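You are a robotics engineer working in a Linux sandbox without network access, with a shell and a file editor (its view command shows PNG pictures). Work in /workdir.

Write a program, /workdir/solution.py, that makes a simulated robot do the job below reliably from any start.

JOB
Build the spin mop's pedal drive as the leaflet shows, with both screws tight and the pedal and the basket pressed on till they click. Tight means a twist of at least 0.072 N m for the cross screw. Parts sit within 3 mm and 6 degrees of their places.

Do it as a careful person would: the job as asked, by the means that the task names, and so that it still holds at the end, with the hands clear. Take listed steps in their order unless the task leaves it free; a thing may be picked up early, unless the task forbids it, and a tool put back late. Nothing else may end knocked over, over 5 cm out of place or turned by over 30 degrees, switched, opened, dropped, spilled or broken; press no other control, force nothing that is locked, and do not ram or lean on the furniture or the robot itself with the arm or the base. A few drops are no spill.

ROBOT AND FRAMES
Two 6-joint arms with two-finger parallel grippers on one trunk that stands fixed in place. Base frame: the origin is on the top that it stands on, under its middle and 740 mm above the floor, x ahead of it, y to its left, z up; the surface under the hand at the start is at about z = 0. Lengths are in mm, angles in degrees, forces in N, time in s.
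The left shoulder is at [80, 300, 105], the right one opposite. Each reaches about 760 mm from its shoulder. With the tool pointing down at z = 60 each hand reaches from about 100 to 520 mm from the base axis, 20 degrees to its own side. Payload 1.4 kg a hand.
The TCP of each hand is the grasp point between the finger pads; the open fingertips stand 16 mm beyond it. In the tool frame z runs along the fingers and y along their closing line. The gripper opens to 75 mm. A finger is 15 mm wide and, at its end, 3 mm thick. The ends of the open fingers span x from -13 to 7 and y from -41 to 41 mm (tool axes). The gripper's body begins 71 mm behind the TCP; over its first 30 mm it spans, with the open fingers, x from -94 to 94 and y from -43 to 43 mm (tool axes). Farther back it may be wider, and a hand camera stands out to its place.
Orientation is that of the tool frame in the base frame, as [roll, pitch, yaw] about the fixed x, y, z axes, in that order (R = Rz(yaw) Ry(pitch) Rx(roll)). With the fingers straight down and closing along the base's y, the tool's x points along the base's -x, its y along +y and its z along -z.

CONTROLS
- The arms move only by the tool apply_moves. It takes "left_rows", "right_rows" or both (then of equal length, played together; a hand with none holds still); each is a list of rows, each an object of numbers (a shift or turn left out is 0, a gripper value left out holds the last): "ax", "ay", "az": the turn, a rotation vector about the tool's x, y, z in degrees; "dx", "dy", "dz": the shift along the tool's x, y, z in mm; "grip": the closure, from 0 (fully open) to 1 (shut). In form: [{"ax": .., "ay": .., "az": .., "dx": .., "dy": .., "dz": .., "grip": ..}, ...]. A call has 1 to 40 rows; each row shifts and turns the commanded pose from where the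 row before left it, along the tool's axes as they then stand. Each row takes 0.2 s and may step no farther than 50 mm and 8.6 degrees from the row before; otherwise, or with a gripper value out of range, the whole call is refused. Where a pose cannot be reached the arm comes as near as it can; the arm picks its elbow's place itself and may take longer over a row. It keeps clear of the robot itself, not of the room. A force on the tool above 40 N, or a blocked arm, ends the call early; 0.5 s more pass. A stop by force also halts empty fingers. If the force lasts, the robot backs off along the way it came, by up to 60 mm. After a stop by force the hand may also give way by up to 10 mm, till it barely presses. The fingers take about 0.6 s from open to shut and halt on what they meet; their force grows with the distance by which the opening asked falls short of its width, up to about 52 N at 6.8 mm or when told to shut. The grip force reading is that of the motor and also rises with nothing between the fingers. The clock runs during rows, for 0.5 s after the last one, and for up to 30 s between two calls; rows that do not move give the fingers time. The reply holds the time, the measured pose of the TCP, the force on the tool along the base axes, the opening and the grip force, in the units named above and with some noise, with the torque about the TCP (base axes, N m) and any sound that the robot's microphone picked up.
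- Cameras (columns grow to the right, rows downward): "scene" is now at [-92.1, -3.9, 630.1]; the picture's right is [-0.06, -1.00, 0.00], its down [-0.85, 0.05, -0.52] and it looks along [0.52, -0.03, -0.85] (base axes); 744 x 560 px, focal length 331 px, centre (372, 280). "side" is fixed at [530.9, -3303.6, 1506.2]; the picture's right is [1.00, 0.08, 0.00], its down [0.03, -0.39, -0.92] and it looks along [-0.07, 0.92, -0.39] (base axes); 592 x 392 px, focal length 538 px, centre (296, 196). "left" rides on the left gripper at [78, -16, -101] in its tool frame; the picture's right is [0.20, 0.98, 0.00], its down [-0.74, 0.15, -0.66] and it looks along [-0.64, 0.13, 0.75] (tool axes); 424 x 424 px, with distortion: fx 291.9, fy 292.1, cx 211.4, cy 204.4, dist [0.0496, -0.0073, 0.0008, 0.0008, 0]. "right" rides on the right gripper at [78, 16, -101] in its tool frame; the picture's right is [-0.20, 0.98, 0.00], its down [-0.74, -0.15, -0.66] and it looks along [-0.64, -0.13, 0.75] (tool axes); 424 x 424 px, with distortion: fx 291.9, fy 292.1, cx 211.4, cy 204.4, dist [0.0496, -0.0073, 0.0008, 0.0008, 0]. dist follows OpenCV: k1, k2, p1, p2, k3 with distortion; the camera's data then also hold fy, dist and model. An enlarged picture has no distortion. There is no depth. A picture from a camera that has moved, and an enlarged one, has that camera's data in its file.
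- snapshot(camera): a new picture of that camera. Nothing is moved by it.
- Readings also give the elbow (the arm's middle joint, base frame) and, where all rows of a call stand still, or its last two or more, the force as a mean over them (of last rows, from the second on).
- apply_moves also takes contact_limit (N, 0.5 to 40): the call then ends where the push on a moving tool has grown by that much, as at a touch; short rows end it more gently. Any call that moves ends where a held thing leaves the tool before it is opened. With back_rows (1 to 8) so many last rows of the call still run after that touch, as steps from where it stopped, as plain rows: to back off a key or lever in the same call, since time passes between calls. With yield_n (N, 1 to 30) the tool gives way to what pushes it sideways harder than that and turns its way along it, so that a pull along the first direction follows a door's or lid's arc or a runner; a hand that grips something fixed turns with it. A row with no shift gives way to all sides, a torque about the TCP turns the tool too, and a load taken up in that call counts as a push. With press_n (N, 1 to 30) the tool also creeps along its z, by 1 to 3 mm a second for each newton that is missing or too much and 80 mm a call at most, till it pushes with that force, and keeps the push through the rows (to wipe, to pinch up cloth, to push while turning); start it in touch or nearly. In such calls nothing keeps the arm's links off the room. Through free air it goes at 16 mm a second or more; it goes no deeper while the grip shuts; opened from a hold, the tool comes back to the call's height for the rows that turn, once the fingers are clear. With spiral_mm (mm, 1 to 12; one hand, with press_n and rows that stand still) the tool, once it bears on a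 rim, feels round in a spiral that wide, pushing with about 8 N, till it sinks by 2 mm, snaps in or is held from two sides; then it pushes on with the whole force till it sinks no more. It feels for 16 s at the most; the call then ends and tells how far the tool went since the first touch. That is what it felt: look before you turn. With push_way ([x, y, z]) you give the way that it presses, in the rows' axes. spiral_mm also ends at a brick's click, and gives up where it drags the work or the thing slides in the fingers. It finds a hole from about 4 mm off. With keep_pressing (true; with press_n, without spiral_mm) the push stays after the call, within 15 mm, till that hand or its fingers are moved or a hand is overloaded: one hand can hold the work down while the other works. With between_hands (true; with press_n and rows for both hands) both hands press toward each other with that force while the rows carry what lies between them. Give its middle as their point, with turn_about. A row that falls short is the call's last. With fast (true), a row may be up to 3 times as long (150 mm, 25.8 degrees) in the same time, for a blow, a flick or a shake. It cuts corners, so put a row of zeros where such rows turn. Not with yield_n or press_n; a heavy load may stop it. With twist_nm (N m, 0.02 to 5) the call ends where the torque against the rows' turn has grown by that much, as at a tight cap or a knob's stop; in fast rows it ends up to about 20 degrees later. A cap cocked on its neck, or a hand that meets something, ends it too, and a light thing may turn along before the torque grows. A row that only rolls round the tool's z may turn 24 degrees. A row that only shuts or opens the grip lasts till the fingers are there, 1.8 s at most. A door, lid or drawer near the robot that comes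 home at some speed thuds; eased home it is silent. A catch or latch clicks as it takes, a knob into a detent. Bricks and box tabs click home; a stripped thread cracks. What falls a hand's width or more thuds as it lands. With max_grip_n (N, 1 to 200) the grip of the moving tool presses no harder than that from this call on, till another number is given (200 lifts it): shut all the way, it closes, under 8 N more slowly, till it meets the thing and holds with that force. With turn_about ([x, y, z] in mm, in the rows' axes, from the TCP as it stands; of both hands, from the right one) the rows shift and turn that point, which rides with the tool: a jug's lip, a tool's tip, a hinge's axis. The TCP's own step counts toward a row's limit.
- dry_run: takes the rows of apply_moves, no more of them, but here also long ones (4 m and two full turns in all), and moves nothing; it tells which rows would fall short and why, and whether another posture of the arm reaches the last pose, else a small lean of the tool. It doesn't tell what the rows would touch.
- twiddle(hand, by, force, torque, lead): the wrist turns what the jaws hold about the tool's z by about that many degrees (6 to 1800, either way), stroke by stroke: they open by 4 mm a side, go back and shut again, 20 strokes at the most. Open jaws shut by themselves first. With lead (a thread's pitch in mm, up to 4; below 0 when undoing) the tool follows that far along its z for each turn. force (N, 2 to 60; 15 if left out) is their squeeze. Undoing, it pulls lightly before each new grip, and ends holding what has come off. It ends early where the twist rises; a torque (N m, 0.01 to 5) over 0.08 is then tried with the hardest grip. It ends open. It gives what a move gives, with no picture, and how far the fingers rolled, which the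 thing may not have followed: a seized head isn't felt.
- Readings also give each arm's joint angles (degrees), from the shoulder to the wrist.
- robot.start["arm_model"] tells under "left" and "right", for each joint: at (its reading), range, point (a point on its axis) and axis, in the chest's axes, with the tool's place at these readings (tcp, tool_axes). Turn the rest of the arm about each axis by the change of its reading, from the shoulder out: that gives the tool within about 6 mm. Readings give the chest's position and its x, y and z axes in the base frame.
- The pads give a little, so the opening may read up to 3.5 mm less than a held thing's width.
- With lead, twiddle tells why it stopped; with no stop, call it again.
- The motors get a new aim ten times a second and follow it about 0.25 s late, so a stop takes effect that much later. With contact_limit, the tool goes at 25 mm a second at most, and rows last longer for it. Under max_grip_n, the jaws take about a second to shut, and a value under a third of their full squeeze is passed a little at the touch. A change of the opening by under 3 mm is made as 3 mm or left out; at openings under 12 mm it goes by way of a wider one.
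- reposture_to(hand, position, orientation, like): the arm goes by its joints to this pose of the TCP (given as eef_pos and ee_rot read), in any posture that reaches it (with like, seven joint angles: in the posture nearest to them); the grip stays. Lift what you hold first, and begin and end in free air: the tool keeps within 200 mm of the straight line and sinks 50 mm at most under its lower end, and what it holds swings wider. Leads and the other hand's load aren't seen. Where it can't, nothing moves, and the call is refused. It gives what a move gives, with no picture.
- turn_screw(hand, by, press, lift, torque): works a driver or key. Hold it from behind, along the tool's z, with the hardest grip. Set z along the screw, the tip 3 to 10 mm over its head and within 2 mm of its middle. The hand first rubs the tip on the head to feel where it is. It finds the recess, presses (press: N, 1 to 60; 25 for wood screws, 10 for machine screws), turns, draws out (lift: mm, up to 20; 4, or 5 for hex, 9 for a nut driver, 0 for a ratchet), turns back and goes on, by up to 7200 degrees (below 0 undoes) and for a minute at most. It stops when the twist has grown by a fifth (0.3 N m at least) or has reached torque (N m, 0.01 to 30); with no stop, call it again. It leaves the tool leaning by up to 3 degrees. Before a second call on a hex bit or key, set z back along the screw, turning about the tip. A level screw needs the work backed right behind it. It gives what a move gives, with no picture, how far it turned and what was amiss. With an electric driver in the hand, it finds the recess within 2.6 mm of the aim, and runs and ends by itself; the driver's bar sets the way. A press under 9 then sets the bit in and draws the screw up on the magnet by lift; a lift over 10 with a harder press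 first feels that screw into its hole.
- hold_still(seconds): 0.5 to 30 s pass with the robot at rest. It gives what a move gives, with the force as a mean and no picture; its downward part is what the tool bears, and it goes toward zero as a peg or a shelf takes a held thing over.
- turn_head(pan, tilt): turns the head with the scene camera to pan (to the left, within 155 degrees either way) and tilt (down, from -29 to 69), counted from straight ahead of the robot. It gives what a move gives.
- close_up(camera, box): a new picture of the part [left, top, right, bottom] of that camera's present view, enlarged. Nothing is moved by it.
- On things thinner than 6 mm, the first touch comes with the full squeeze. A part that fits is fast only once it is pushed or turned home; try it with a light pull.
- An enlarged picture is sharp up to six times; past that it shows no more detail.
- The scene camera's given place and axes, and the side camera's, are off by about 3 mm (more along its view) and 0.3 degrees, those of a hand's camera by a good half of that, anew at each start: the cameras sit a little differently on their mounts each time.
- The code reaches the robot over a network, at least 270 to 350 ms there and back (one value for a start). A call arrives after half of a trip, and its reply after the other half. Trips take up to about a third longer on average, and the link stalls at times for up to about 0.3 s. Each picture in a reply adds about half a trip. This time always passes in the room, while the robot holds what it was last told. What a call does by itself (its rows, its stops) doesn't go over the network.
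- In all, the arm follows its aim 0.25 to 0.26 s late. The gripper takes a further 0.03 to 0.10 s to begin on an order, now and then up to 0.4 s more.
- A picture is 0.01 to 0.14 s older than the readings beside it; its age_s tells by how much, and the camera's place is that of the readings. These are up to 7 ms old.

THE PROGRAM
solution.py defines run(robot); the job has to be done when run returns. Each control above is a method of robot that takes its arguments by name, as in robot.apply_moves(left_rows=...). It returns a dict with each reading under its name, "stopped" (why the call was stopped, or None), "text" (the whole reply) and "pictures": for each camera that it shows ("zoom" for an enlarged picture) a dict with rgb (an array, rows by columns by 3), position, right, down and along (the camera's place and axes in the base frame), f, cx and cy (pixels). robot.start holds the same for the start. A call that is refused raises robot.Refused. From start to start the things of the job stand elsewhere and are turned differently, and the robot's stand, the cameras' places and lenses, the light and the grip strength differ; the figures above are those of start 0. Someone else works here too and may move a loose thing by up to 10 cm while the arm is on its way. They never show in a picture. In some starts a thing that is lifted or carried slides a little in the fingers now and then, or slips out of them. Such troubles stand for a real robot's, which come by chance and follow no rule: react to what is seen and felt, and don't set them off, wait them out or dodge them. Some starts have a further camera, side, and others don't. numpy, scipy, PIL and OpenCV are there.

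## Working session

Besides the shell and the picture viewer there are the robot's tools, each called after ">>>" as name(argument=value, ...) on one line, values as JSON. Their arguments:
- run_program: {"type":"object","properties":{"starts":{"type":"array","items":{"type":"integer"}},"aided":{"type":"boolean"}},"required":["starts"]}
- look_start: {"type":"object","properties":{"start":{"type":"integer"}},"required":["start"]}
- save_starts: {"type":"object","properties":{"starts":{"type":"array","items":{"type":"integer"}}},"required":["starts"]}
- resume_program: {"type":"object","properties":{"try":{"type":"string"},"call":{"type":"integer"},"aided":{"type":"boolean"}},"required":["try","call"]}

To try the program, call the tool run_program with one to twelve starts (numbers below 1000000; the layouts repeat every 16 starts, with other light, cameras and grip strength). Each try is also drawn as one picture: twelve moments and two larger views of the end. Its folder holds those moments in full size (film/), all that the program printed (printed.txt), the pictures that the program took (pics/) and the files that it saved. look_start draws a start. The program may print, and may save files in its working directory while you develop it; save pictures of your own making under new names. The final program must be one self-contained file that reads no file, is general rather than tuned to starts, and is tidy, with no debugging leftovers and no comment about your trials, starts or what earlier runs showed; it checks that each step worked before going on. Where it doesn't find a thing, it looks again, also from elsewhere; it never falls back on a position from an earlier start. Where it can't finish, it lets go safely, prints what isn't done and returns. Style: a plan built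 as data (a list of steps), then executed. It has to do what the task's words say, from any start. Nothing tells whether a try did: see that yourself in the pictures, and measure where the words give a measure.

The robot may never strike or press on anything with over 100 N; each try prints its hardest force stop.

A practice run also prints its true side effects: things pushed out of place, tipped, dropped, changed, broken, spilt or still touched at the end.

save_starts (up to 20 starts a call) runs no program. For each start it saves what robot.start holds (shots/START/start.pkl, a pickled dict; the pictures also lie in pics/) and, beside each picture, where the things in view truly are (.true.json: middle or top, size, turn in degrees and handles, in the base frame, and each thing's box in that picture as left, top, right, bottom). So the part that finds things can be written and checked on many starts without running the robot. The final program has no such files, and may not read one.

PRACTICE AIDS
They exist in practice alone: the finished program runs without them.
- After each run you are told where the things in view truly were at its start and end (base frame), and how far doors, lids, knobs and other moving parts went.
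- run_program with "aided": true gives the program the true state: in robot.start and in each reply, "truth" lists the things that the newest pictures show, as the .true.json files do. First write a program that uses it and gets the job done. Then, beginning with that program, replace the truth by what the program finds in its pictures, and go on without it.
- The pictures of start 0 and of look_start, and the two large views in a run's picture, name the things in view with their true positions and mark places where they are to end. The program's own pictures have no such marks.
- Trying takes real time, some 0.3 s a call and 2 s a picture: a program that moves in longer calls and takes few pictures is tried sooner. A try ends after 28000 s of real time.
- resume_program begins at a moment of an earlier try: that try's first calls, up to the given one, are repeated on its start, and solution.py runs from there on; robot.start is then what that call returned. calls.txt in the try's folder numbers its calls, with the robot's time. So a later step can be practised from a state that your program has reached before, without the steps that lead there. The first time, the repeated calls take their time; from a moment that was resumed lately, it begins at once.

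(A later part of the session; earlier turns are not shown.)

```bash
cd /workdir && cat src/k_hand.py src/l_hand.py
```

```text
# ---------------------------------------------------------------- choosing how to hold a thing

@dataclass
class Hold:
    """A way to move a thing: the arm, the grasp, the tool's pose in the thing's frame and the thing's pose at the end."""
    cost: float
    arm: Arm = None
    grasp: Grasp = None
    tool: np.ndarray = None
    goal: np.ndarray = None


def cheapest(holds):
    return min(holds, key=lambda hold: hold.cost, default=Hold(np.inf))


def backed_off(thing, tools, height):
    """The tool's poses, drawn back along the fingers till their tips are so high over the thing."""
    top = carry(thing.pose, thing.kind.shape.corners)[:, 2].max()
    return tools @ shift(z=np.maximum(top + height - carry(tools, FINGERTIP)[..., 2], 0) / np.minimum(tools[..., 2, 2], -0.3))


def awkward(arm, tools, others):
    """The cost of working at these poses, from which the tool must also get to the other ones."""
    q = arm.joints_for(tools)
    return strain(q) + 0.3 * strain(arm.joints_for(others)) + 2 * lean_of(tools @ pose(DOWN)) ** 2 + np.fmax(q[..., 1] - 0.9, 0)


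def goal_costs(arm, goals, grasp, which, lift):
    """The cost of letting a thing down to each goal, and of swinging it there, with each of these poses of a grasp."""
    swung = (goals[..., None, :, :] @ (spin(angle) @ grasp.poses[which]) for angle in radians(grasp.swings[::2]))
    return np.mean([awkward(arm, tools, raised(tools, lift)) for tools in swung], axis=0)


class Chooser(Mover):
    """Weighs the ways in which the hands could take a thing and set it down."""
    GAP, LET_GO, DETOUR = 5.0, 2.0, 4.0

    def crowded(self, arm, obstacles, tools, others, width):
        """The cost of having little room at these poses and on the way to the other ones."""
        ends = arm.joints_for(tools), arm.joints_for(others)
        room = np.min([self.room(arm, obstacles, ends[0] + share * (ends[1] - ends[0]), width) for share in (0, 0.4, 1)], axis=0)
        return np.where(room > -7, np.exp(-np.maximum(room, -7) / 2.5), np.inf)

    def pick_costs(self, arm, thing, grasp):
        """The cost of each of the grasp's poses; those that are askew or near one that has failed cost more."""
        tools = thing.pose @ grasp.poses
        looks = backed_off(thing, tools, 30)
        costs = awkward(arm, tools, looks) + 4 * np.abs(grasp.poses[:, 2, 1]) + 8 * np.abs(tools[:, 2, 1])
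        can = np.isfinite(costs)
        if can.any():
            costs[can] += self.crowded(arm, self.obstacles(arm, thing), tools[can], looks[can], grasp.width + 2 * self.GAP)
        for hand, tool in thing.tried:
            costs += 3 * (hand == arm.hand) * np.exp(-(norm(to_twist(inv(tool) @ tools)[:, 3:], axis=1) / 0.6) ** 2)
        return costs

    def ways(self, thing, grasps):
        """For each arm and grasp, the cost of taking the thing with each pose. A thing in a hand can only stay as it is held."""
        if not isinstance(thing.parent, Arm):
            return {(arm, grasp): self.pick_costs(arm, thing, grasp) for arm in self.arms.values() for grasp in grasps}
        held = [replace(grasp) for grasp in grasps if grasp.width == thing.parent.grasp.width]
        for grasp in held:
            grasp.poses = inv(thing.place)[None]
        return {(thing.parent, grasp): np.zeros(1) for grasp in held}

    def best_hold(self, arm, thing, grasp, pick_costs, goals, lift):
        """The arm's cheapest way to take the thing and to let it down by 'lift' mm to one of the goals."""
        can, best = np.flatnonzero(np.isfinite(pick_costs)), Hold(np.inf)
        costs = pick_costs[can] + goal_costs(arm, goals, grasp, can, lift)
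        order = np.argsort(costs, axis=None)[:min(np.isfinite(costs).sum(), 1500)]
        obstacles = self.obstacles(arm, thing)
        for first in range(0, len(order), 100):
            i, j = np.unravel_index(order[first:first + 100], costs.shape)
            if costs[i[0], j[0]] > best.cost:
                break
            tools = goals[i] @ spin(radians(grasp.swings))[:, None] @ grasp.poses[can[j]]
            total = costs[i, j] + self.crowded(arm, obstacles, tools, raised(tools, lift), grasp.width + 2 * self.LET_GO).max(0)
            k = np.argmin(total)
            if total[k] < best.cost:
                best = Hold(total[k], arm, grasp, grasp.poses[can[j[k]]], goals[i[k]])
        return best

    def choose_hold(self, thing, goals, lift, grasp):
        return cheapest(self.best_hold(arm, thing, way, costs, goals, lift) for (arm, way), costs in self.ways(thing, [grasp]).items())

    def room_at(self, thing, spots, *but):
        """The room that the thing would have around it if it lay at these poses."""
        cell, corner = 5.0, np.array([-100.0, -700.0])
        grid = np.dstack([np.dstack(np.indices((180, 280))) * cell + corner, np.full((180, 280), 20.0)])
        rooms = self.obstacles(self.arms["left"], thing, *but).room(grid, 0, over_table=False)
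        i, j = np.moveaxis(((carry(spots, thing.kind.footprint)[..., :2] - corner) / cell).round().clip(0, [179, 279]).astype(int), -1, 0)
        return rooms[i, j].min(-1)

    def free_spots(self, thing, turns):
        """Poses in which the thing could lie on the table clear of all else, and the room that it would have there."""
        lying = pose(at=-carry(thing.kind.lie, thing.kind.shape.centre) * [1, 1, 0]) @ thing.kind.lie
        x, y = (axis.ravel() for axis in np.mgrid[140:480:20, -440:441:20])
        spots = (shift(x, y)[:, None] @ spin(np.linspace(0, 2 * pi, turns, endpoint=False)) @ lying).reshape(-1, 4, 4)
        room = self.room_at(thing, spots)
        return spots[room > 22], room[room > 22]

    def choose_relay(self, thing, goals, lift, last):
        """The best hold for laying the thing down on the table somewhere, from where the grasp 'last' takes it to a goal."""
        spots, room = self.free_spots(thing, 4 if last.yaws is ANY_WAY else 18)
        some = self.dice.permutation(len(spots))[:1200]
        spots, room, start = spots[some], room[some], (thing.place, thing.parent, thing.spot)
        picks = self.ways(thing, thing.kind.grasps)

        def costs_at_spots(arm, grasp, before):
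            few = np.argsort(before)[:24]
            tools = spots[:, None] @ grasp.poses[few]
            return (awkward(arm, tools, raised(tools, 40)) + before[few]).min(1)

        costs = np.min([costs_at_spots(*way, before) for way, before in picks.items()], axis=0) + np.exp(2 - room / 15)
        costs += np.min([costs_at_spots(arm, last, goal_costs(arm, goals, last, ..., lift).min(0)) for arm in self.arms.values()], axis=0)
        holds, tried, thing.tried = [], thing.tried, []
        for spot in spots[np.argsort(costs)[:min(20, np.isfinite(costs).sum())]]:
            holds.append(cheapest(self.best_hold(arm, thing, grasp, before, spot[None], 40) for (arm, grasp), before in picks.items()))
            thing.put(spot)
            holds[-1].cost += self.choose_hold(thing, goals, lift, last).cost + self.DETOUR
            thing.place, thing.parent, thing.spot = start
        thing.tried = tried
        return cheapest(holds)
# ---------------------------------------------------------------- taking and setting down

class Lost(Trouble):
    """A thing is not where it was thought to be."""

    def __init__(self, thing):
        super().__init__(f"the {thing.name} is not where it was seen")
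        self.thing = thing


class Missing(Trouble):
    """A thing was not found in any view."""


class Handler(Chooser):
    """Picks things up and brings them somewhere."""
    IN_HAND, ASTRAY = doubt([1.2, 0.5, 1.0], [1.5, 3, 3]), doubt([2, 2, 2], 4)

    def in_sight(self, arm, thing, tool):
        """The share of the thing's edges that the hand's camera would have in sight with the tool at this pose."""
        lens = self.lenses[arm.hand]
        lens.pose = tool @ self.model.mount(arm.hand)
        others = [(fingers(arm.width), tool)] + ([(arm.load.kind.shape, tool @ arm.load.place)] if arm.load else [])
        others += [(rider.kind.shape, rider.pose) for rider in self.known(thing) if rider.root is thing]
        return Edges(lens, thing.kind.shape, thing.pose, others, 100).share

    def peephole(self, arm, thing, tool):
        """A posture near this pose of the tool from which the camera sees the thing past the load."""
        angles = np.arange(12) * pi / 6
        tools = np.concatenate([[tool]] + [shift(far * cos(angles), far * sin(angles), 4) @ tool for far in (40, 80, 120, 160)])
        q = arm.joints_for(tools)
        if self.in_sight(arm, thing, tool) > 0.25:
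            return q[0]
        can = np.flatnonzero(np.isfinite(strain(q)))
        can = can[self.room(arm, self.obstacles(arm), q[can], arm.width, arm.load) > 6] if len(can) else can
        return q[max(can, default=0, key=lambda k: min(self.in_sight(arm, thing, tools[k]), 0.4) - norm(tools[k] - tool) / 1000)]

    def see(self, arm, thing, reach):
        """Looks at a thing on the table, unless the fingers or their load hide it."""
        if self.in_sight(arm, thing, arm.pose) > 0.2 and not any(self.sight(arm.hand, thing, far) for far in (reach, 2 * reach + 6)):
            raise Lost(thing)

    def see_spring(self, view):
        """Finds how the spring lies on its rest, and how its coil is turned."""
        spring, rest = self.things["spring"], self.things["rest"]
        others, rolls = self.hiding(view, spring, spring.middle), radians(np.arange(0, 360, 24))
        starts = rest.pose @ shift(x=np.array([-1, 1])[:, None], z=SPRING_ON_REST) @ spin(rolls, 1)
        found = max((fit(view, spring_shape(), T, doubt([0.6, 0.2, 0.2], [0.5, 8, 1]), 0.6, others, rest.pose[:3, :3])
                     for T in starts.reshape(-1, 4, 4)), key=lambda f: f.merit)
        place = inv(rest.pose) @ found.pose
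        say('spring', found.merit, place[:3, 3], degrees(np.arctan2(place[0, 2], place[2, 2])))
        if found.merit < 0.4:
            raise Lost(spring)
        spring.kind.shape, spring.place = spring_shape(np.arctan2(place[0, 2], place[2, 2])), shift(np.clip(place[0, 3], -1, 1), 0, SPRING_ON_REST)

    def see_before_pick(self, arm, thing, reach):
        self.see(arm, thing.root, reach)
        if thing.parent:
            view = self.picture(arm.hand, thing.middle, thing.kind.shape.radius + 6)
            if thing.parent.name == "rest":
                self.see_spring(view)
            elif not self.sight_rider(view, thing, [thing.pose], 3, self.ASTRAY):
                raise Lost(thing)

    def see_load(self, arm):
        """Finds how the load sits in the fingers."""
        thing = arm.load
        for reach, spread in ((3, self.IN_HAND), (10, 4 * self.IN_HAND)):
            view = self.picture(arm.hand, thing.middle, thing.kind.shape.radius + reach + 3)
            if arm.grips and self.sight_rider(view, thing, [thing.pose], reach, spread):
                return
        arm.check_grip()

    def reach_for(self, thing, hold):
        """Brings the open fingers around the thing. Fingertips that are to be near the table feel their way down to it."""
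        arm, grasp = hold.arm, hold.grasp
        pinch, width = carry(inv(hold.tool), grasp.centre), grasp.width + 2 * self.GAP
        self.acquaint(arm)
        thing.tried.append((arm.hand, thing.pose @ hold.tool))
        if (thing.pose @ hold.tool)[2, 0] < -0.45:
            self.travel(arm, self.vantage(arm, thing.middle, (170, 220)), width)
            self.see_before_pick(arm, thing, 12)
        self.travel(arm, arm.joints_for(backed_off(thing, thing.pose @ hold.tool, 30)), width, ALL_ROUND @ thing.pose @ hold.tool)
        self.see_before_pick(arm, thing, 12)
        arm.hover(thing.pose @ hold.tool, 14)
        self.see_before_pick(arm, thing, 4)
        target = thing.pose @ hold.tool
        arm.settle(target, pinch, within=0.6)
        if isinstance(grasp, HeadGrasp):
            arm.sink(raised(target, -6), pinch, 1.0)
        else:
            arm.sink(target, pinch)
        arm.relax()
        say('pick miss', carry(inv(target) @ arm.pose, pinch) - pinch)

    def seize(self, thing, hold):
        arm, grasp = hold.arm, hold.grasp
        self.reach_for(thing, hold)
        if thing.home is None:
            thing.home = thing.kind.resting(thing.pose)
        arm.grasp = grasp
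        arm.set_fingers(0, grasp.force)
        say('closed', arm.width)
        if not arm.grips:
            self.withdraw(arm, thing, self.GAP)
            raise Trouble(f"the fingers missed the {thing.name}")
        held = inv(arm.pose) @ thing.pose
        twist = to_twist(held @ hold.tool)[3:] * [0, 1, 0]
        arm.load = thing
        thing.put(pose(at=carry(held, grasp.centre) * [1, 0, 1]) @ from_twist(np.r_[0, 0, 0, twist])
                  @ pose(at=-carry(inv(hold.tool), grasp.centre)) @ inv(hold.tool), arm)

    def pick(self, thing, hold):
        if hold.arm.load is not thing:
            self.seize(thing, hold)
            hold.arm.line(raised(hold.arm.pose, 25), 8)
            self.see_load(hold.arm)

    def withdraw(self, arm, thing, gap):
        arm.relax()
        arm.set_fingers(arm.grasp.width + 2 * gap)
        arm.rise(12)
        arm.line(backed_off(thing, arm.pose, 25), 6)

    def let_go(self, arm, parent):
        thing, arm.load = arm.load, None
        thing.put(inv(parent.pose) @ thing.pose if parent else thing.kind.resting(thing.pose), parent)
        self.withdraw(arm, thing, self.LET_GO)

    def lay_down(self, arm, place):
        thing = arm.load
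        self.travel(arm, arm.joints_for(raised(place, 40) @ inv(thing.place)), then=ALL_ROUND @ place @ inv(thing.place))
        self.see_load(arm)
        arm.hover(place @ inv(thing.place), 9)
        arm.sink(raised(place, -4) @ inv(thing.place), np.zeros(3), 1.0)
        self.let_go(arm, None)
        thing.tried.clear()
        self.see(arm, thing, 8)

    def put_aside(self, arm):
        """Lays the load on the handiest free place of the table."""
        thing = arm.load
        spots, room = self.free_spots(thing, 18)
        tools = spots @ inv(thing.place)
        costs = awkward(arm, tools, raised(tools, 40)) + np.exp(2 - room / 15) + norm(spots[:, :3, 3] - thing.middle, axis=1) / 300
        few = np.argsort(costs)[:min(200, np.isfinite(costs).sum())]
        if not len(few):
            raise Trouble(f"there is no room to lay the {thing.name} down")
        costs = costs[few] + self.crowded(arm, self.obstacles(arm), tools[few], raised(tools[few], 40), arm.width + 2 * self.LET_GO)
        tried = list(thing.tried)
        self.lay_down(arm, spots[few[np.argmin(costs)]])
        thing.tried = tried

    def stand_up(self, thing):
        """Sets a toppled thing down so nearly upright that it rights itself."""
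        upward = Rotation.from_rotvec(unit(np.cross(thing.pose[:3, 2], UP)) * (lean_of(thing.pose) - radians(22))).as_matrix()
        spots = self.dice.permutation(self.free_spots(thing, 12)[0])[:800]
        grasp = replace(thing.kind.grasps[0], depth=6.3, tilts=(50, -50, 57, -57, 64, -64, 70, -70))
        hold = self.choose_hold(thing, spots @ pose(upward @ thing.pose[:3, :3], 6 * UP), 40, grasp)
        say('stand up', hold.cost)
        if hold.arm is None:
            raise Trouble(f"no hand can stand the {thing.name} up")
        self.pick(thing, hold)
        self.lay_down(hold.arm, hold.goal)

    def fetch(self, thing, goals, lift, grasp):
        """Takes the thing in a hand so that it can get to one of the goals, by way of the table if need be."""
        if thing.askew and lean_of(thing.pose @ inv(thing.kind.lie)) > radians(60):
            self.stand_up(thing)
        relays = 0
        for _ in range(20):
            hold = self.choose_hold(thing, goals, lift, grasp)
            relay = self.choose_relay(thing, goals, lift, grasp) if hold.cost > thing.kind.patience and relays < 2 else Hold(np.inf)
            say(thing.name, 'direct', hold.cost, 'relay', relay.cost)
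            if hold.arm is None and relay.cost == np.inf:
                break
            with suppress(Barred):
                self.pick(thing, cheapest([hold, relay]))
                if hold.cost <= relay.cost:
                    return hold
                self.lay_down(relay.arm, relay.goal)
                relays += 1
        raise Trouble(f"no hand can bring the {thing.name} to its place")
```

```bash
cd /workdir && cat src/m_job.py
```

```text
# ---------------------------------------------------------------- putting the drive together

@dataclass
class Step:
    """One line of the plan: what is done with which part, and what shows that it has worked, if the action does not see to that.
    The part's seat is given on its host, with the number of turns about z that suit it alike, the height over it at which the part
    first meets something, the height from which it is let down, the part that it must fit to, and how far off it may end."""
    text: str
    action: object
    check: object
    part: str
    host: str = "housing"
    seat: tuple = None
    turns: int = 1
    entry: float = 0.0
    lift: float = 0.0
    mate: str = None
    play: tuple = (2.5, 2.5, 3.0)
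    grasp: Grasp = None


class Builder(Handler):
    """Puts the parts in their places. SPIN is how far the assembly turns along whenever a screw comes to its end."""
    SEATED, LOOSE = doubt([1.5, 1.5, 0.2], [0.2, 0.2, 2]), doubt([1.5, 1.5, 2], [1.5, 1.5, 3])
    SPIN = radians(7)
    NUDGES = (0, 0), (0, 0), (0.9, 0), (-0.9, 0), (0, 0.9), (0, -0.9)

    def __init__(self, robot, plan):
        super().__init__(robot)
        self.plan = plan

    def seats(self, step):
        """The poses on its host in which a part fits to its mate as that now lies."""
        at, phase = np.array(step.seat, float), 0.0
        mate = self.things.get(step.mate)
        if mate and mate.parent is self.things[step.host]:
            yaw = yaw_of(mate.place)
            phase = {"spindle": pi + pi / 12 - yaw * 22 / 12, "white gear": pi / 28 - (yaw - pi) * 10 / 28,
                     "basket": yaw + SQUARE_PHASE, "pedal": yaw}.get(step.part, 0.0)
            if step.part == "spring":
                at[1] = (carry(mate.place, [0, 57, 0])[1] + INNER_WALL) / 2
            if step.part in ("pedal", "basket"):
                at[:2] = carry(mate.place, [*(PEG if step.part == "pedal" else (0, 0)), 0])[:2]
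        return shift(*at) @ spin(phase + np.linspace(0, 2 * pi, step.turns, endpoint=False))

    def seat(self, step):
        """That seat which is turned most like the part."""
        seats, now = self.seats(step), inv(self.things[step.host].pose) @ self.things[step.part].pose
        return seats[np.argmin(np.abs(wrap(yaw_of(seats) - yaw_of(now))))]

    def offset(self, step):
        """The part's shift and turn from its seat."""
        return to_twist(inv(self.things[step.host].pose @ self.seat(step)) @ self.things[step.part].pose)

    # ------------------------------------------------------------ the work's place

    def step_costs(self, step, sites):
        """Roughly how awkward a step would be with the housing at these poses; any hold can be had by way of the table."""
        thing, seats = self.things[step.part], self.seats(step)
        grasp = step.grasp or thing.kind.grasps[0]
        every = 2 if len(seats) > 30 else max(1, len(seats) // 4)
        goals, costs = sites[:, None] @ shift(z=COVER_SEAT * (step.host == "cover")) @ seats[::every], []
        for arm in self.arms.values():
            picks = np.full(len(grasp.poses), np.inf) if thing.root.place is None else self.pick_costs(arm, thing, grasp)
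            picks = np.minimum(picks, thing.kind.patience - 1)
            few = np.argsort(picks)[:10 if grasp.yaws is ANY_WAY else None]
            costs.append(np.concatenate([(picks[few] + goal_costs(arm, goals[k:k + 40], grasp, few, step.lift)).min((1, 2))
                                         for k in range(0, len(goals), 40)]))
        return np.min(costs, axis=0).clip(0, 40)

    def room_for_work(self, sites, *but):
        housing = self.things["housing"]
        return self.room_at(housing, sites, *but, *(thing for thing in self.known() if thing.root is housing.root))

    def ranked(self, step, sites, costs):
        """The order in which sites of the housing suit the steps from this one on, given their costs so far.
        They must still do when the assembly has turned along with its screws."""
        steps = [later for later in dropwhile(lambda done: done.text != step.text, self.plan) if later.seat]
        screwing = [k for k, later in enumerate(steps) if later.host == "cover" and not later.entry] + [len(steps)]
        spun = sites @ flat(POSTS[0][0], 0, -self.SPIN * (len(screwing) - 1)) @ shift(-POSTS[0][0])
        costs = costs + np.exp(2 - self.room_for_work(spun, *(self.things[later.part] for later in steps[:screwing[0]])) / 14)
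        for k, later in enumerate(steps):
            likely = costs < costs.min() + 15
            costs[likely] += np.max([self.step_costs(later, poses[likely]) for poses in (sites, spun)[:1 + (k > screwing[0])]], axis=0)
            costs[~likely] = np.inf
        say('sites', len(sites), 'stay', costs[0], 'best', costs[(order := np.argsort(costs))[:3]], sites[order[0]][:2, 3], degrees(yaw_of(sites[order[0]])), [round(float(self.step_costs(s, sites[order[:1]])[0]), 1) for s in steps])
        return np.argsort(costs)

    def draw_near(self, step):
        """Sets the housing where the hands can best work on it."""
        housing = self.things[step.part]
        sites, room = self.free_spots(housing, 12)
        some = self.dice.permutation(len(sites))[:900]
        sites, costs = sites[some], np.exp(3.2 - room[some] / 14)
        if not housing.parent:
            sites, costs = np.r_[[housing.pose], sites], np.r_[-3, costs]
        order = self.ranked(step, sites, costs)
        for k in order[:30]:
            if k == 0 and not housing.parent:
                return
            hold = self.choose_hold(housing, sites[k][None], 40, housing.kind.grasps[0])
            if hold.cost < 12:
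                self.pick(housing, hold)
                return self.lay_down(hold.arm, hold.goal)
        hold = self.fetch(housing, sites[order[:5]], 40, housing.kind.grasps[0])
        self.lay_down(hold.arm, hold.goal)

    def slide_work(self, step):
        """Slides the assembly over the table, by its cover or a post, to a place nearby that suits the steps from this one on."""
        for arm in self.arms.values():
            if arm.load:
                self.put_aside(arm)
        work = self.things["housing"].root
        moves = self.dice.uniform(-1, 1, (1500, 3)) * [130, 130, 1] * self.dice.uniform(0.3, 1, (1500, 1))
        ways = flat(*(np.r_[work.pose[:2, 3], yaw_of(work.pose)] + np.linspace(0, 1, 7)[:, None] * moves[:, None]).T)
        room = np.array([self.room_for_work(poses) for poses in ways])
        clear = np.flatnonzero(room.min(0) >= min(room[0, 0], 10))[:700]
        sites, costs = ways[-1, clear], np.exp(3.2 - room[-1, clear] / 14) + norm(moves[clear] * [1, 1, 100], axis=1) / 60
        grasps = work.kind.grasps if work.name == "cover" else [Grasp((*at, 31.5), 3.5, 12, ANY_WAY, force=52) for at in POSTS]
        picks = self.ways(work, grasps)
        for site in sites[self.ranked(step, sites, costs)[:30]] if len(sites) else ():
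            hold = cheapest(self.best_hold(arm, work, grasp, cost, site[None] @ work.kind.lie, 12) for (arm, grasp), cost in picks.items())
            if hold.cost < 15:
                self.seize(work, hold)
                with suppress(Trouble):
                    hold.arm.line(raised(hold.goal, -2.5) @ inv(work.place), 6, free=False)
                self.let_go(hold.arm, None)
                return self.see(hold.arm, work, 12)

    # ------------------------------------------------------------ looking at the work

    def looks_at(self, thing, slants=(12, 62)):
        """Three views of a part on the assembly, the first from where the working hand is if that will do."""
        arm = self.arms[self.working]
        arm = self.other(arm) if arm.load else arm
        for again in range(3):
            local = carry(inv(self.camera(arm.hand)), thing.middle)
            slant = degrees(np.arccos(unit(self.camera(arm.hand)[:3, 3] - thing.middle)[2]))
            if again or norm(local) > 260 or norm(local[:2]) > 0.6 * local[2] or slant < slants[0]:
                self.travel(arm, self.vantage(arm, thing.middle, (160, 210), 2.0 * again, slants))
            self.see(arm, thing.root, 6)
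            yield self.picture(arm.hand, thing.middle, thing.kind.shape.radius + 8)

    def is_seated(self, step):
        """Whether the part is seen to lie on its seat."""
        thing, host = self.things[step.part], self.things[step.host]
        if thing.parent is not host:
            return False
        seat = self.seat(step)
        for view in self.looks_at(thing):
            if self.sight_rider(view, thing, [host.pose @ seat, thing.pose], 4, self.LOOSE):
                off = to_twist(inv(seat) @ thing.place)
                say('seated?', rel(self, step))
                if (np.abs(off[:3]) < step.play).all() and np.ptp(np.cross(off[3:], thing.kind.shape.corners) @ UP) < 6:
                    thing.place = seat @ flat(off[0], off[1], off[5])
                    return True
        return False

    def gap_below(self, view, cover, housing):
        """How far the cover is from lying on the housing, or from the height that it would have there if that is not made out."""
        others, spread = self.hiding(view, housing, cover.middle), doubt([0.3, 0.3, 2], 0.3)
        under = max((fit(view, housing.kind.shape, cover.pose @ shift(z=-COVER_SEAT - gap), spread, 2, others) for gap in (0, 4)), key=lambda f: f.merit)
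        say('under', under.merit, (inv(under.pose) @ cover.pose)[2, 3], cover.pose[2, 3], degrees(lean_of(cover.pose)))
        return (inv(under.pose) @ cover.pose if under.merit > self.GOOD else cover.pose)[2, 3] - COVER_SEAT

    def is_closed(self, step):
        """Whether the cover is seen to lie low and level on the housing. From then on it is the cover that shows where both are."""
        cover, housing, arm = self.things[step.part], self.things[step.host], self.arms[self.working]
        for again in range(3 * (cover.parent is housing)):
            self.travel(arm, self.vantage(arm, carry(housing.pose, [-20, -20, 40]), (210, 270), 2.0 * again))
            view = self.picture(arm.hand, housing.middle, 120)
            top = self.fitted(view, cover, [housing.pose @ shift(*step.seat), *cover.turned(UP, 6)], 10, doubt(3, 2))
            if top.merit > self.GOOD:
                cover.place = inv(housing.pose) @ top.pose
                if abs(self.gap_below(view, cover, housing)) < 2.2 and lean_of(top.pose) < radians(1.1):
                    cover.kind.lie = shift(*step.seat)
                    cover.put(top.pose)
                    housing.put(inv(cover.kind.lie), cover)
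                    break
        return housing.parent is cover

    def is_fast(self, step):
        return self.things[step.part].fast and self.things[step.part].parent is self.things[step.host]

    def inspect_mate(self, step):
        """Finds how the part lies that the step's part must fit to."""
        mate = self.things[step.mate]
        turns = spin(radians(np.r_[0:45:6, -42:0:6] if step.part == "basket" else np.zeros(1)))
        if not any(self.sight_rider(view, mate, mate.pose @ turns, 3, self.SEATED) for view in self.looks_at(mate)):
            raise Trouble(f"the {mate.name} cannot be made out")

    # ------------------------------------------------------------ putting parts in

    def over(self, arm, step, height, nudge=(0, 0)):
        """The tool's pose that has the load so high over its seat."""
        return raised(self.things[step.host].pose @ shift(*nudge) @ self.seat(step), height) @ inv(arm.load.place)

    def bring(self, step):
        """Fetches the part and holds it over its seat. Gives the arm."""
        thing, host = self.things[step.part], self.things[step.host]
        if step.mate and thing.parent is not host:
            self.inspect_mate(step)
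        hold = self.fetch(thing, host.pose @ self.seats(step), step.lift, step.grasp or thing.kind.grasps[0])
        arm, seat = hold.arm, inv(host.pose) @ hold.goal
        tool = hold.goal @ inv(thing.place)
        self.travel(arm, self.peephole(arm, host.root, raised(tool, step.lift)), then=ALL_ROUND @ tool)
        self.see_load(arm)
        self.see(arm, host.root, 8)
        if norm(thing.pose[:2, 3] - hold.goal[:2, 3]) > 20:
            arm.line(raised(host.pose @ seat, step.lift) @ inv(thing.place))
        say(step.part, arm.hand, 'tilt', degrees(lean_of(arm.pose @ pose(DOWN))), 'q', degrees(arm.q).round())
        return arm

    def line_up(self, arm, step, height, nudge=(0, 0)):
        """Brings the load to where the shoulder alone lets it down to this height over its seat."""
        arm.hover(self.over(arm, step, height, nudge), 6)
        self.see(arm, self.things[step.host].root, 4)
        arm.settle(self.over(arm, step, height, nudge), arm.load.place[:3, 3], arm.load.kind.shape.radius)
        say('lined up', height, rel(self, step))

    def sink_to(self, arm, step, height):
        """Lets the load down towards this height over its seat, and gives the height at which it stays."""
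        stays = height + arm.sink(self.over(arm, step, height), arm.load.place[:3, 3])
        say('sunk', height, rel(self, step), arm.force)
        arm.check_grip()
        return stays

    def thread_on(self, arm, step, depth, beyond=3.0):
        """Lets the load down till it is that deep past its first contact, trying anew while it catches on something."""
        for nudge in self.NUDGES:
            self.line_up(arm, step, step.entry, nudge)
            if self.sink_to(arm, step, step.entry - depth - beyond) < step.entry - depth:
                return
            arm.rise(8)
            self.see_load(arm)
        raise Trouble(f"the {step.part} does not go into its place")

    def leave_on(self, arm, step):
        """Lets go of the load, unless its host has been moved away from under it."""
        host = self.things[step.host]
        self.see(arm, host.root, 4)
        if norm(self.offset(step)[:2]) > 10:
            raise Trouble(f"the {host.name} has moved")
        self.let_go(arm, host)

    def lay_bar(self, step):
        """Lets the bar into its channel and slides it to the front stop, which leaves room for the spring."""
        arm = self.bring(step)
        self.thread_on(arm, step, 2.5)
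        arm.line(self.over(arm, step, 0.2, (0, -4.5)), 1.5, free=False)
        self.leave_on(arm, step)

    def lay_spring(self, step):
        """Lays the spring behind the bar. One that can only be taken by its ends is let go a few mm over its seat."""
        spring, housing = self.things[step.part], self.things[step.host]
        across, endwise = (self.choose_hold(spring, housing.pose @ self.seats(step), step.lift, grasp) for grasp in spring.kind.grasps)
        if across.cost > 25 and endwise.cost < spring.kind.patience:
            step = replace(step, seat=np.add(step.seat, [0, 0, 4]), entry=step.entry - 4, grasp=spring.kind.grasps[1])
        arm = self.bring(step)
        self.thread_on(arm, step, step.entry - 2)
        self.leave_on(arm, step)

    def jiggle(self, arm, step, turns, pivot=(0, 0, 0)):
        """Lets the threaded load down, turning it to and fro about its pivot where it sticks, and gives the height at which it stays.
        'turns' has for some heights the angles, in degrees, that are tried while it is above them."""
        height = self.sink_to(arm, step, -3)
        for level, angle in [(level, angle) for level, angles in turns.items() for angle in radians(angles)]:
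            if height > level:
                about = pose(at=carry(arm.load.pose, pivot))
                arm.line(raised(about @ spin(angle) @ inv(about) @ arm.pose, -2.5), 12, free=False)
                height = self.sink_to(arm, step, -3)
        return height

    def mount_gear(self, step):
        """Threads a gear on its pin, and turns it while its teeth stand on those of its neighbours."""
        arm = self.bring(step)
        self.thread_on(arm, step, 3)
        arm.line(self.over(arm, step, 6), 2.5, free=False)
        self.jiggle(arm, step, {6.5: [7, -14, 25, -36, 45, -50], 3: [2, -4, 4]})
        self.leave_on(arm, step)

    def close_cover(self, step):
        """Lets the cover down over the spindle and its collars over the posts."""
        arm = self.bring(step)
        self.thread_on(arm, step, 3)
        arm.line(self.over(arm, step, 7), 2.5, free=False)
        self.jiggle(arm, step, {1.5: [1.5, -3, 4, -5, 6, -7]}, (PINS["spindle"], AXLE_Y, 0))
        self.leave_on(arm, step)

    def stand_screw(self, step):
        """Lets a screw slide into its hole."""
        arm = self.bring(step)
        self.thread_on(arm, step, 2, 2)
        if self.offset(step)[2] < 1.5:
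            arm.rise(4.5 - self.offset(step)[2])
        self.leave_on(arm, step)

    def press_in_grip(self, arm, step):
        """Sets the load on its peg and presses ever harder till it clicks or would slide in the fingers."""
        thing = arm.load
        self.thread_on(arm, step, 2)
        arm.pressed = thing
        _dump(self, step.part + ' on')
        if self.jiggle(arm, step, {5: [5, -10, 16, -22, 29, -36]}) > 5:
            raise Trouble(f"the {step.part} does not slide on its peg")
        posture = arm.joints_for(self.over(arm, step, 1))
        for force in range(8, 25, 4):
            if not thing.fast:
                arm.push(posture, thing.place[:3, 3], force)
                say('press', force, rel(self, step), arm.force, thing.fast)

    def press_on_top(self, arm, thing):
        """Presses on the middle of a thing with the fingertips, ever harder till it clicks."""
        corner = FINGERTIP + 5 * X * np.clip(-10 * arm.pose[2, 0], -1, 1)
        tool = inv(thing.pose) @ pose(arm.pose[:3, :3], carry(thing.pose, PRESSED_AT[thing.name] * UP)) @ pose(at=-corner)
        arm.set_fingers(7)
        self.see(arm, thing.root, 4)
        arm.hover(thing.pose @ tool, 7)
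        arm.settle(thing.pose @ tool, corner, within=0.9)
        arm.sink(raised(thing.pose @ tool, -5), corner, 1.0)
        posture = arm.q
        for force in range(16, 37, 5):
            if not thing.fast:
                arm.push(posture, corner, force)
                say('press on top', force, carry(inv(thing.pose) @ arm.pose, corner), arm.force, thing.fast)
        arm.relax()
        arm.rise(8)
        arm.line(backed_off(thing, arm.pose, 25), 6)

    def press_on(self, step):
        """Presses a part on its square peg. One that has borne more than any such fit takes need only be seen in its place."""
        thing, host = self.things[step.part], self.things[step.host]
        if not thing.fast:
            self.press_in_grip(self.bring(step), step)
        arm = self.arms[self.working]
        if arm.load:
            self.let_go(arm, host)
        thing.put(self.seat(step), host)
        if not thing.fast:
            self.press_on_top(arm, thing)
            thing.fast = thing.fast or self.is_seated(step)
```

```bash
cd /workdir && cat src/n_screw.py src/o_work.py src/y_plan.py src/z_run.py
```

```text
# ---------------------------------------------------------------- the screws

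SCREW_HOME, SCREW_RUN = COVER_TOP - SCREW_SHANK, 4.8


def twirling(swing, tilts=(0,)):
    """The grasp that turns a standing screw by its head, through so many degrees either way."""
    return Grasp((0, 0, SCREW_SHANK), 0, 9.2, (0,), tilts, force=32, swings=tuple(np.linspace(swing, -swing, 5)))


class Fitter(Builder):
    """Runs the screws down with the fingers and tightens them with the screwdriver. The assembly stands free, so
    a screw that can go no further turns it along; pressed down by the screwdriver, that takes about twice the twist asked for."""
    RECESS, TIGHT = 2.5, 0.13
    WHOLE_RUN, LONGEST_RUN = 6.05 * 2 * pi, 7.4 * 2 * pi

    def follow_turn(self, camera, screw):
        """Finds the assembly anew, which may have turned along with a screw, and gives that clockwise turn."""
        cover, about = screw.root, pose(at=screw.middle)
        before = cover.kind.resting(cover.pose)
        view = self.picture(camera, cover.middle, cover.kind.shape.radius + 20)
        starts = about @ spin(-radians(np.r_[0:28:2.5, -2.5])) @ inv(about) @ before
        found = self.fitted(view, cover, starts, 8, doubt([3, 3, 1.5], [0.7, 0.7, 3]))
        if found.merit < 0.4 and found.share > 0.2:
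            raise Lost(cover)
        if found.merit > self.GOOD and found.share > 0.12:
            cover.put(found.pose)
        return -wrap(yaw_of(cover.pose) - yaw_of(before))

    def make_room(self, step, screw):
        """Sees to it that the assembly can turn along with a screw without pushing anything."""
        about = pose(at=screw.middle)
        if self.room_for_work(about @ spin(-1.5 * self.SPIN) @ inv(about) @ self.things["housing"].pose) < 0:
            self.slide_work(step)

    # ------------------------------------------------------------ with the fingers

    def at_head(self, step, turned, offset):
        """The tool's poses that have the fingertips so turned, and so far from where the screw stands in the cover."""
        return pose(turned, carry(self.things[step.host].pose, [*step.seat[:2], COVER_TOP]) + offset) @ pose(at=-FINGERTIP)

    def off_head(self, arm, step, level):
        """How far the fingertips are from the screw, at this height over the cover."""
        return arm.pose[:3, 3] - self.at_head(step, arm.pose[:3, :3], level * UP)[:3, 3]

    def feel_cover(self, arm, step, turned):
        """Lets the open fingers down around the screw's head, with care. Gives the height at which they seem to meet the cover."""
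        arm.hover(self.at_head(step, turned, 0), 13)
        self.follow_turn(arm.hand, self.things[step.part])
        arm.settle(self.at_head(step, turned, 0), FINGERTIP, within=1.2)
        level = arm.sink(self.at_head(step, turned, -7 * UP), FINGERTIP, 0.9) - 7
        arm.relax()
        return level

    def gap_under(self, screw):
        """How high a screw's head should stand over the cover, by how far it has been turned."""
        return SCREW_RUN * np.clip(1 - screw.wound / self.WHOLE_RUN, 0, 1)

    def clear_cover(self, arm, step, level):
        """Lifts the fingertips off the cover while the head stands high, or the screw would clamp them to it."""
        gap, height = self.gap_under(self.things[step.part]), self.off_head(arm, step, level)[2]
        if gap > 2.2 and height < 0.3 * gap:
            arm.rise(0.6 * gap - height)

    def twirl(self, arm, step, swing, berth):
        """Turns the pinched screw clockwise through one stroke, pressing on it to keep the assembly still, and draws it back
        towards its berth meanwhile. Near the end it turns lightly and a little at a time, till the assembly turns along."""
        screw = self.things[step.part]
        angles = np.linspace(0, radians(2 * swing), int(np.ceil(swing / 4)) + 1)[1:]
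        at = carry(arm.pose, FINGERTIP - 0.7 * X * (self.off_head(arm, step, 0) @ arm.pose[:3, 0]))
        ways = at + np.outer(angles / angles[-1], np.r_[np.clip(berth - screw.middle[:2], -3, 3), 0])
        path = arm.joints_for(pose(turn(2, -angles), ways) @ pose(at=-at) @ arm.pose)
        spun = 0.0
        while len(path) and not screw.fast:
            free = int((self.WHOLE_RUN - screw.wound) / angles[0])
            part, path = np.split(path, [max(free, 1)])
            arm.follow(part + [arm.pushing(posture, FINGERTIP, 4.5 if free > 1 else 0.5) for posture in part], free=False)
            screw.wound += len(part) * angles[0]
            screw.place = shift(*step.seat[:2], SCREW_HOME + self.gap_under(screw))
            if len(path) or free <= 1:
                spun += self.follow_turn(arm.hand, screw)
                screw.fast = spun > radians(3.5 if free <= 1 else 8)
                say('  creep', degrees(screw.wound), arm.twist(at), arm.force, tru(self, arm.hand, screw))

    def run_down(self, step):
        """Turns a standing screw with the fingertips, stroke by stroke, till its head is at the cover."""
        screw, cover = self.things[step.part], self.things[step.host]
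        self.make_room(step, screw)
        goals, berth = cover.kind.resting(cover.pose) @ self.seats(step), screw.middle[:2]
        hold = cheapest(self.best_hold(arm, screw, twirling(swing, (0, 6, -6)), 1000 / swing + np.array([0, 4, 4]), goals, step.lift)
                        for arm in self.arms.values() for swing in (108, 102, 96, 84, 66, 45))
        if hold.arm is None:
            raise Trouble(f"no hand can turn {screw.name}")
        arm, swing = hold.arm, hold.grasp.swings[0]
        back = (hold.goal @ spin(radians(swing) * cos(np.linspace(pi, 0, 16)[1:])) @ hold.tool)[:, :3, :3]
        self.travel(arm, arm.joints_for(self.at_head(step, back[-1], step.lift * UP)), 20, self.at_head(step, back[::-2], -3 * UP))
        self.see(arm, cover, 8)
        arm.grasp, misses, bias, level = hold.grasp, 0, np.zeros(3), self.feel_cover(arm, step, back[-1])
        while misses < 4:
            self.clear_cover(arm, step, level)
            arm.set_fingers(0, arm.grasp.force)
            misses = 0 if arm.grips else misses + 1
            say('pinch', level, self.off_head(arm, step, level), arm.width, arm.force)
            if arm.grips:
                self.twirl(arm, step, swing, berth)
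            if screw.fast or screw.wound > self.LONGEST_RUN:
                self.withdraw(arm, screw, self.GAP)
                return self.see(arm, cover, 8)
            say('  twirled', arm.force, self.off_head(arm, step, level))
            heights, gap = level + np.minimum(8 + 4 * np.arange(len(back)), 15), self.gap_under(screw)
            landing = self.at_head(step, back[-1], (level + 0.5 * gap - 0.8) * UP - bias)
            arm.swoop(arm.joints_for(self.at_head(step, back, np.outer(heights, UP))), landing, 20)
            screw.wound -= self.follow_turn(arm.hand, screw)
            miss = self.off_head(arm, step, level)
            say('stroke', degrees(screw.wound), 'gap', gap, 'miss', miss, 'bias', bias, arm.force, tru(self, arm.hand, screw))
            bias += 0.5 * np.clip(miss - (0.4 + 0.35 * gap) * UP, [-4, -4, -1], [4, 4, 1.5])
            if misses or norm(miss[:2]) > 2.8 or miss[2] > 1.2 + 0.7 * gap:
                arm.rise(11)
                arm.refresh()
                level = self.feel_cover(arm, step, back[-1])
        raise Trouble(f"the fingers miss the head of {screw.name}")

    def is_down(self, step):
        """Whether the screw has taken the assembly along, or else its head is seen close over the cover."""
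        screw, cover = self.things[step.part], self.things[step.host]
        for view in self.looks_at(screw, (35, 62)) if screw.wound > self.LONGEST_RUN and not screw.fast else ():
            if self.sight_rider(view, screw, cover.pose @ shift(*step.seat[:2], SCREW_HOME + np.array([0, 2, 4])), 3, doubt([0.3, 0.3, 2], 1)):
                say('gap', screw.place[:3, 3] - [*step.seat[:2], SCREW_HOME])
                screw.fast, screw.wound = screw.place[2, 3] < SCREW_HOME + 1.2, self.WHOLE_RUN
                break
        return screw.fast

    # ------------------------------------------------------------ with the screwdriver

    def find_tip(self, view, driver, height=None):
        """Where the view shows the screwdriver's tip, given its height; None if it is not made out."""
        start = driver.pose if height is None else raised(driver.pose, height - driver.pose[2, 3])
        found = locate(view, bit_shape(), [start], 14, doubt([3, 3, 0.1], [3, 3, 0.1]))
        say('  bit', round(found.merit, 2), found.pose[:3, 3] - driver.pose[:3, 3])
        return found.pose[:3, 3] if found.merit > 0.5 else None

    def watch(self, arm, step, height=None):
        """Finds the screw's head and the screwdriver's tip in one picture of the other hand's camera."""
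        driver, screw, camera = arm.load, self.things[step.mate], self.other(arm).hand
        arm.check_grip()
        self.follow_turn(camera, screw)
        view = self.picture(camera, driver.pose[:3, 3] + 8 * UP, 55)
        self.sight_rider(view, screw, [screw.root.pose @ shift(*step.seat[:2], SCREW_HOME)], 3, doubt([1.5, 1.5, 0.1], 0.2))
        tip, grip = self.find_tip(view, driver, height), carry(driver.pose, arm.grasp.centre)
        if tip is not None:
            swing = Rotation.from_rotvec(np.cross(unit(driver.pose[:3, 3] - grip), unit(tip - grip))).as_matrix()
            driver.place = inv(arm.pose) @ pose(swing @ driver.pose[:3, :3], tip)

    def upright(self, arm, step, turned, height, aside=(0, 0)):
        """The tool's poses that have the screwdriver so turned, with its tip so high over the screw's head."""
        return pose(turned, carry(self.things[step.mate].pose, [*aside, SCREW_LENGTH + height])) @ inv(arm.load.place)

    def feel_length(self, arm, step, turned):
        """Finds how far the screwdriver reaches, by touching the cover beside the screw."""
        aside, low = (14, -10 * np.sign(step.seat[1])), SCREW_SHANK - SCREW_LENGTH
        arm.hover(self.upright(arm, step, turned, low, aside), 10)
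        self.watch(arm, step)
        if arm.sink(self.upright(arm, step, turned, low - 12, aside), arm.load.place[:3, 3], 1.1) < 1:
            raise Trouble("the screwdriver does not meet the cover")
        arm.relax()
        self.watch(arm, step, carry(self.things[step.mate].pose, [*aside, SCREW_SHANK])[2])
        arm.rise(12)

    def engage(self, arm, step, turned):
        """Sets the bit into the screw's recess."""
        driver, screw, nudge = arm.load, self.things[step.mate], np.zeros(2)
        for _ in range(8):
            arm.hover(self.upright(arm, step, turned, 0, nudge), 7)
            self.watch(arm, step)
            tip = driver.place[:3, 3]
            arm.settle(self.upright(arm, step, turned, 0, nudge), tip, within=0.9)
            arm.sink(self.upright(arm, step, turned, 2, nudge), tip)
            if norm(carry(inv(screw.pose), driver.pose[:3, 3])[:2] - nudge) > 1.5:
                arm.settle(self.upright(arm, step, turned, 0, nudge), tip, within=0.9)
            arm.sink(self.upright(arm, step, turned, -self.RECESS - 2, nudge), tip, 0.9)
            arm.push(arm.q, tip, 4)
            view = self.picture(self.other(arm).hand, driver.pose[:3, 3] + 8 * UP, 55)
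            seen = self.find_tip(view, driver, screw.pose[2, 3] + SCREW_LENGTH - self.RECESS)
            miss = carry(inv(screw.pose), driver.pose[:3, 3] if seen is None else seen)[:2]
            say('engage', miss, 'felt', carry(inv(screw.pose), driver.pose[:3, 3]) - [0, 0, SCREW_LENGTH])
            if norm(miss) < 3:
                return
            nudge = 0.7 * nudge - 0.3 * np.clip(miss, -2.5, 2.5)
            arm.relax()
            arm.rise(9)
        raise Trouble(f"the bit does not find the recess of {screw.name}")

    def drive(self, arm, step, turns):
        """Turns the engaged bit through one sweep, pressing on it. Tells whether the screw is tight."""
        driver, screw = arm.load, self.things[step.mate]
        at, tip, force, spun = driver.pose[:3, 3], driver.place[:3, 3], 11, 0.0
        for posture in arm.joints_for(pose(turns, at) @ inv(driver.place)):
            arm.push(posture, tip, force)
            spun += self.follow_turn(self.other(arm).hand, screw)
            say('drive', force, degrees(spun), arm.twist(at), driver.pose[:3, 3] - at, arm.force, tru(self, self.other(arm).hand, screw))
            if spun > radians(4):
                if arm.twist(at) > self.TIGHT or force > 12:
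                    return True
                force, spun = 16, radians(1)
        return False

    def tighten(self, step):
        """Tightens a screw with the screwdriver in one hand, while the other hand watches."""
        driver, screw, cover = self.things[step.part], self.things[step.mate], self.things[step.host]
        self.make_room(step, screw)
        grasp = driver.kind.grasps[0]
        hold = self.fetch(driver, cover.kind.resting(cover.pose) @ self.seats(step), step.lift, grasp)
        arm, watcher = hold.arm, self.other(hold.arm)
        turns = (hold.goal @ spin(radians(np.linspace(grasp.swings[0], grasp.swings[-1], 14))))[:, :3, :3]
        self.travel(arm, arm.joints_for(self.upright(arm, step, turns[0], step.lift)))
        arm.station = np.concatenate([arm.joints_for(self.upright(arm, step, turns[[0, 3, 6, 8, 11, 13]], h)) for h in (0, step.lift)])
        self.travel(watcher, self.vantage(watcher, (screw.middle + cover.middle) / 2 + 12 * UP, (200, 450), slants=(35, 60)), 0)
        watcher.station = watcher.q[None]
        self.see(watcher, cover, 8)
        self.watch(arm, step)
        _dump(self, step.mate + ' up')
        self.feel_length(arm, step, turns[0])
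        for _ in range(10):
            self.engage(arm, step, turns[0])
            tight = self.drive(arm, step, turns)
            arm.relax()
            arm.rise(step.lift if tight else 12)
            if tight:
                arm.station = watcher.station = None
                return
            arm.follow(arm.joints_for(self.upright(arm, step, turns[::-1], 11)))
        raise Trouble(f"{screw.name} does not get tight")

    def put_back(self, step):
        """Lays a tool where it was taken from."""
        tool = self.things[step.part]
        spots = shift(*np.r_[[[0, 0]], ring(0, 0, 15, 8)].T) @ tool.home
        room = self.room_at(tool, spots)
        hold = self.fetch(tool, spots[room >= min(room.max(), 20)], 40, tool.kind.grasps[-1])
        self.lay_down(hold.arm, hold.goal)

    def is_back(self, step):
        tool = self.things[step.part]
        if tool.home is None or tool.parent:
            return not tool.parent
        return norm(tool.middle - carry(tool.home, tool.kind.shape.centre)) < 35 and tool.pose[:3, 2] @ tool.home[:3, 2] > cos(radians(20))
# ---------------------------------------------------------------- working through the plan

class Worker(Fitter):
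    """Does each step till it has worked, and sorts things out between the attempts."""
    ATTEMPTS = 8

    def find(self, things):
        """Makes sure that it is known where the things are."""
        if any(thing.root.place is None for thing in things):
            self.take_stock(things)
        for thing in things:
            if thing.root.place is None:
                raise Missing(f"the {thing.root.name} is nowhere to be seen")

    def recover(self, step, trouble):
        """Lifts the hands clear after a mishap, and gives up what is no longer known."""
        reply, host = self.robot.hold_still(seconds=0.5), self.things[step.host]
        for arm in self.arms.values():
            arm.read(reply)
            arm.refresh()
            arm.station = None
            if arm.load and (arm.load.fast or not arm.grips):
                thing, arm.load = arm.load, None
                if step.entry and thing.name == step.part and host.root.place is not None and norm(self.offset(step)[:2]) < 15:
                    thing.put(self.seat(step), host)
                else:
                    thing.put(None)
            with suppress(Trouble, self.robot.Refused):
                if arm.grasp and arm.grips and not arm.load:
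                    arm.set_fingers(arm.grasp.width + 2 * self.LET_GO)
                if min(arm.pose[2, 3], arm.load.pose[2, 3] if arm.load else np.inf) < 85:
                    arm.line(raised(arm.pose, 40), 5, free=False)
        if isinstance(trouble, Lost):
            thing = trouble.thing
            place, parent = thing.place, thing.parent
            thing.put(None)
            if parent:
                self.take_stock([thing], 3)
                if thing.place is None:
                    thing.put(place, parent)

    def perform(self, step):
        stuck = 0
        for attempt in range(self.ATTEMPTS):
            try:
                self.find([self.things[name] for name in (step.part, step.host, step.mate) if name])
                if attempt and step.check and step.check(self, step):
                    return
                if stuck == 2:
                    stuck = -1
                    self.slide_work(step)
                step.action(self, step)
                if step.check and not step.check(self, step):
                    raise Trouble(f"the {step.part} is not seen in its place")
                return
            except Missing:
                raise
            except Exception as trouble:
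                print(f"Trying to {step.text}: {trouble}.")
                say('TROUBLE', trouble, '' if isinstance(trouble, Trouble) else _tb.format_exc())
                stuck += not isinstance(trouble, Lost)
                self.recover(step, trouble)
        raise Trouble(f"{self.ATTEMPTS} attempts have failed")

    def get_ready(self):
        """Finds the things and calibrates both arms on them."""
        self.take_stock([self.things[step.part] for step in self.plan])
        for arm in self.arms.values():
            with suppress(Trouble):
                self.acquaint(arm)

    def wind_up(self):
        """Empties the hands, sees the screwdriver back in its place and folds the arms up."""
        back = next(step for step in self.plan if step.action is Fitter.put_back)
        for arm, _ in product(self.arms.values(), range(3)):
            with suppress(Exception):
                if arm.load and arm.load.name != back.part:
                    self.put_aside(arm)
        with suppress(Exception):
            if self.things[back.part].place is None or not self.is_back(back):
                self.perform(back)
        for arm in 2 * [self.arms[self.working], self.other(self.arms[self.working])]:
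            with suppress(Exception):
                if arm.load:
                    self.put_aside(arm)
                self.park(arm)
def screw_steps():
    screws = [(f"screw {k + 1}", post) for k, post in enumerate(POSTS)]
    return [
        *(Step(f"stand {screw} in its hole", Builder.stand_screw, Builder.is_seated, screw, "cover",
               (*post, SCREW_HOME + SCREW_RUN), turns=36, entry=9.2, lift=34) for screw, post in screws),
        *(Step(f"run {screw} down", Fitter.run_down, Fitter.is_down, screw, "cover",
               (*post, SCREW_HOME + SCREW_RUN), turns=36, lift=30, grasp=twirling(90)) for screw, post in screws),
        *(Step(f"tighten {screw}", Fitter.tighten, None, "screwdriver", "cover",
               (*post, COVER_TOP + 1.5), turns=36, lift=30, mate=screw) for screw, post in screws),
        Step("put the screwdriver back", Fitter.put_back, Fitter.is_back, "screwdriver"),
    ]


PLAN = [
    Step("set the housing down within easy reach", Builder.draw_near, None, "housing"),
    Step("lay the toothed bar in its channel", Builder.lay_bar, Builder.is_seated, "bar",
         seat=(CHANNEL_X, -42, 4.7), entry=7.5, lift=33, play=(2.5, 6, 3)),
    Step("lay the spring behind the bar", Builder.lay_spring, Builder.is_seated, "spring",
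         seat=(-52.5, 28, 10.7), turns=2, entry=8, lift=35, mate="bar", play=(2.5, 4, 3.5)),
    Step("put the yellow gear on the middle pin", Builder.mount_gear, Builder.is_seated, "yellow gear",
         seat=(PINS["yellow gear"], AXLE_Y, 4.8), turns=24, entry=27, lift=48),
    Step("put the red spindle on the end pin", Builder.mount_gear, Builder.is_seated, "spindle",
         seat=(PINS["spindle"], AXLE_Y, 4.8), turns=12, entry=22, lift=48, mate="yellow gear"),
    Step("put the white gear on the first pin", Builder.mount_gear, Builder.is_seated, "white gear",
         seat=(PINS["white gear"], AXLE_Y, 4.8), turns=28, entry=27, lift=48, mate="yellow gear"),
    Step("put the cover on", Builder.close_cover, Builder.is_closed, "cover", seat=(0, 0, COVER_SEAT), entry=33, lift=72),
    *screw_steps(),
    Step("press the pedal on till it clicks", Builder.press_on, Builder.is_fast, "pedal",
         seat=(-50.1, -86, 14.25), turns=2, entry=9, lift=36, mate="bar"),
    Step("press the basket on till it clicks", Builder.press_on, Builder.is_fast, "basket",
         seat=(PINS["spindle"], AXLE_Y, 50.8), turns=4, entry=18, lift=38, mate="spindle"),
]
def run(robot):
    worker, left = Worker(robot, PLAN), list(PLAN)
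    try:
        worker.get_ready()
        while left:
            worker.perform(left[0])
            print(f"Done: {left.pop(0).text}.")
    except Exception as trouble:
        print(f"Giving up: {trouble}.\nNot done: {'; '.join(step.text for step in left)}.")
    finally:
        worker.wind_up()
```

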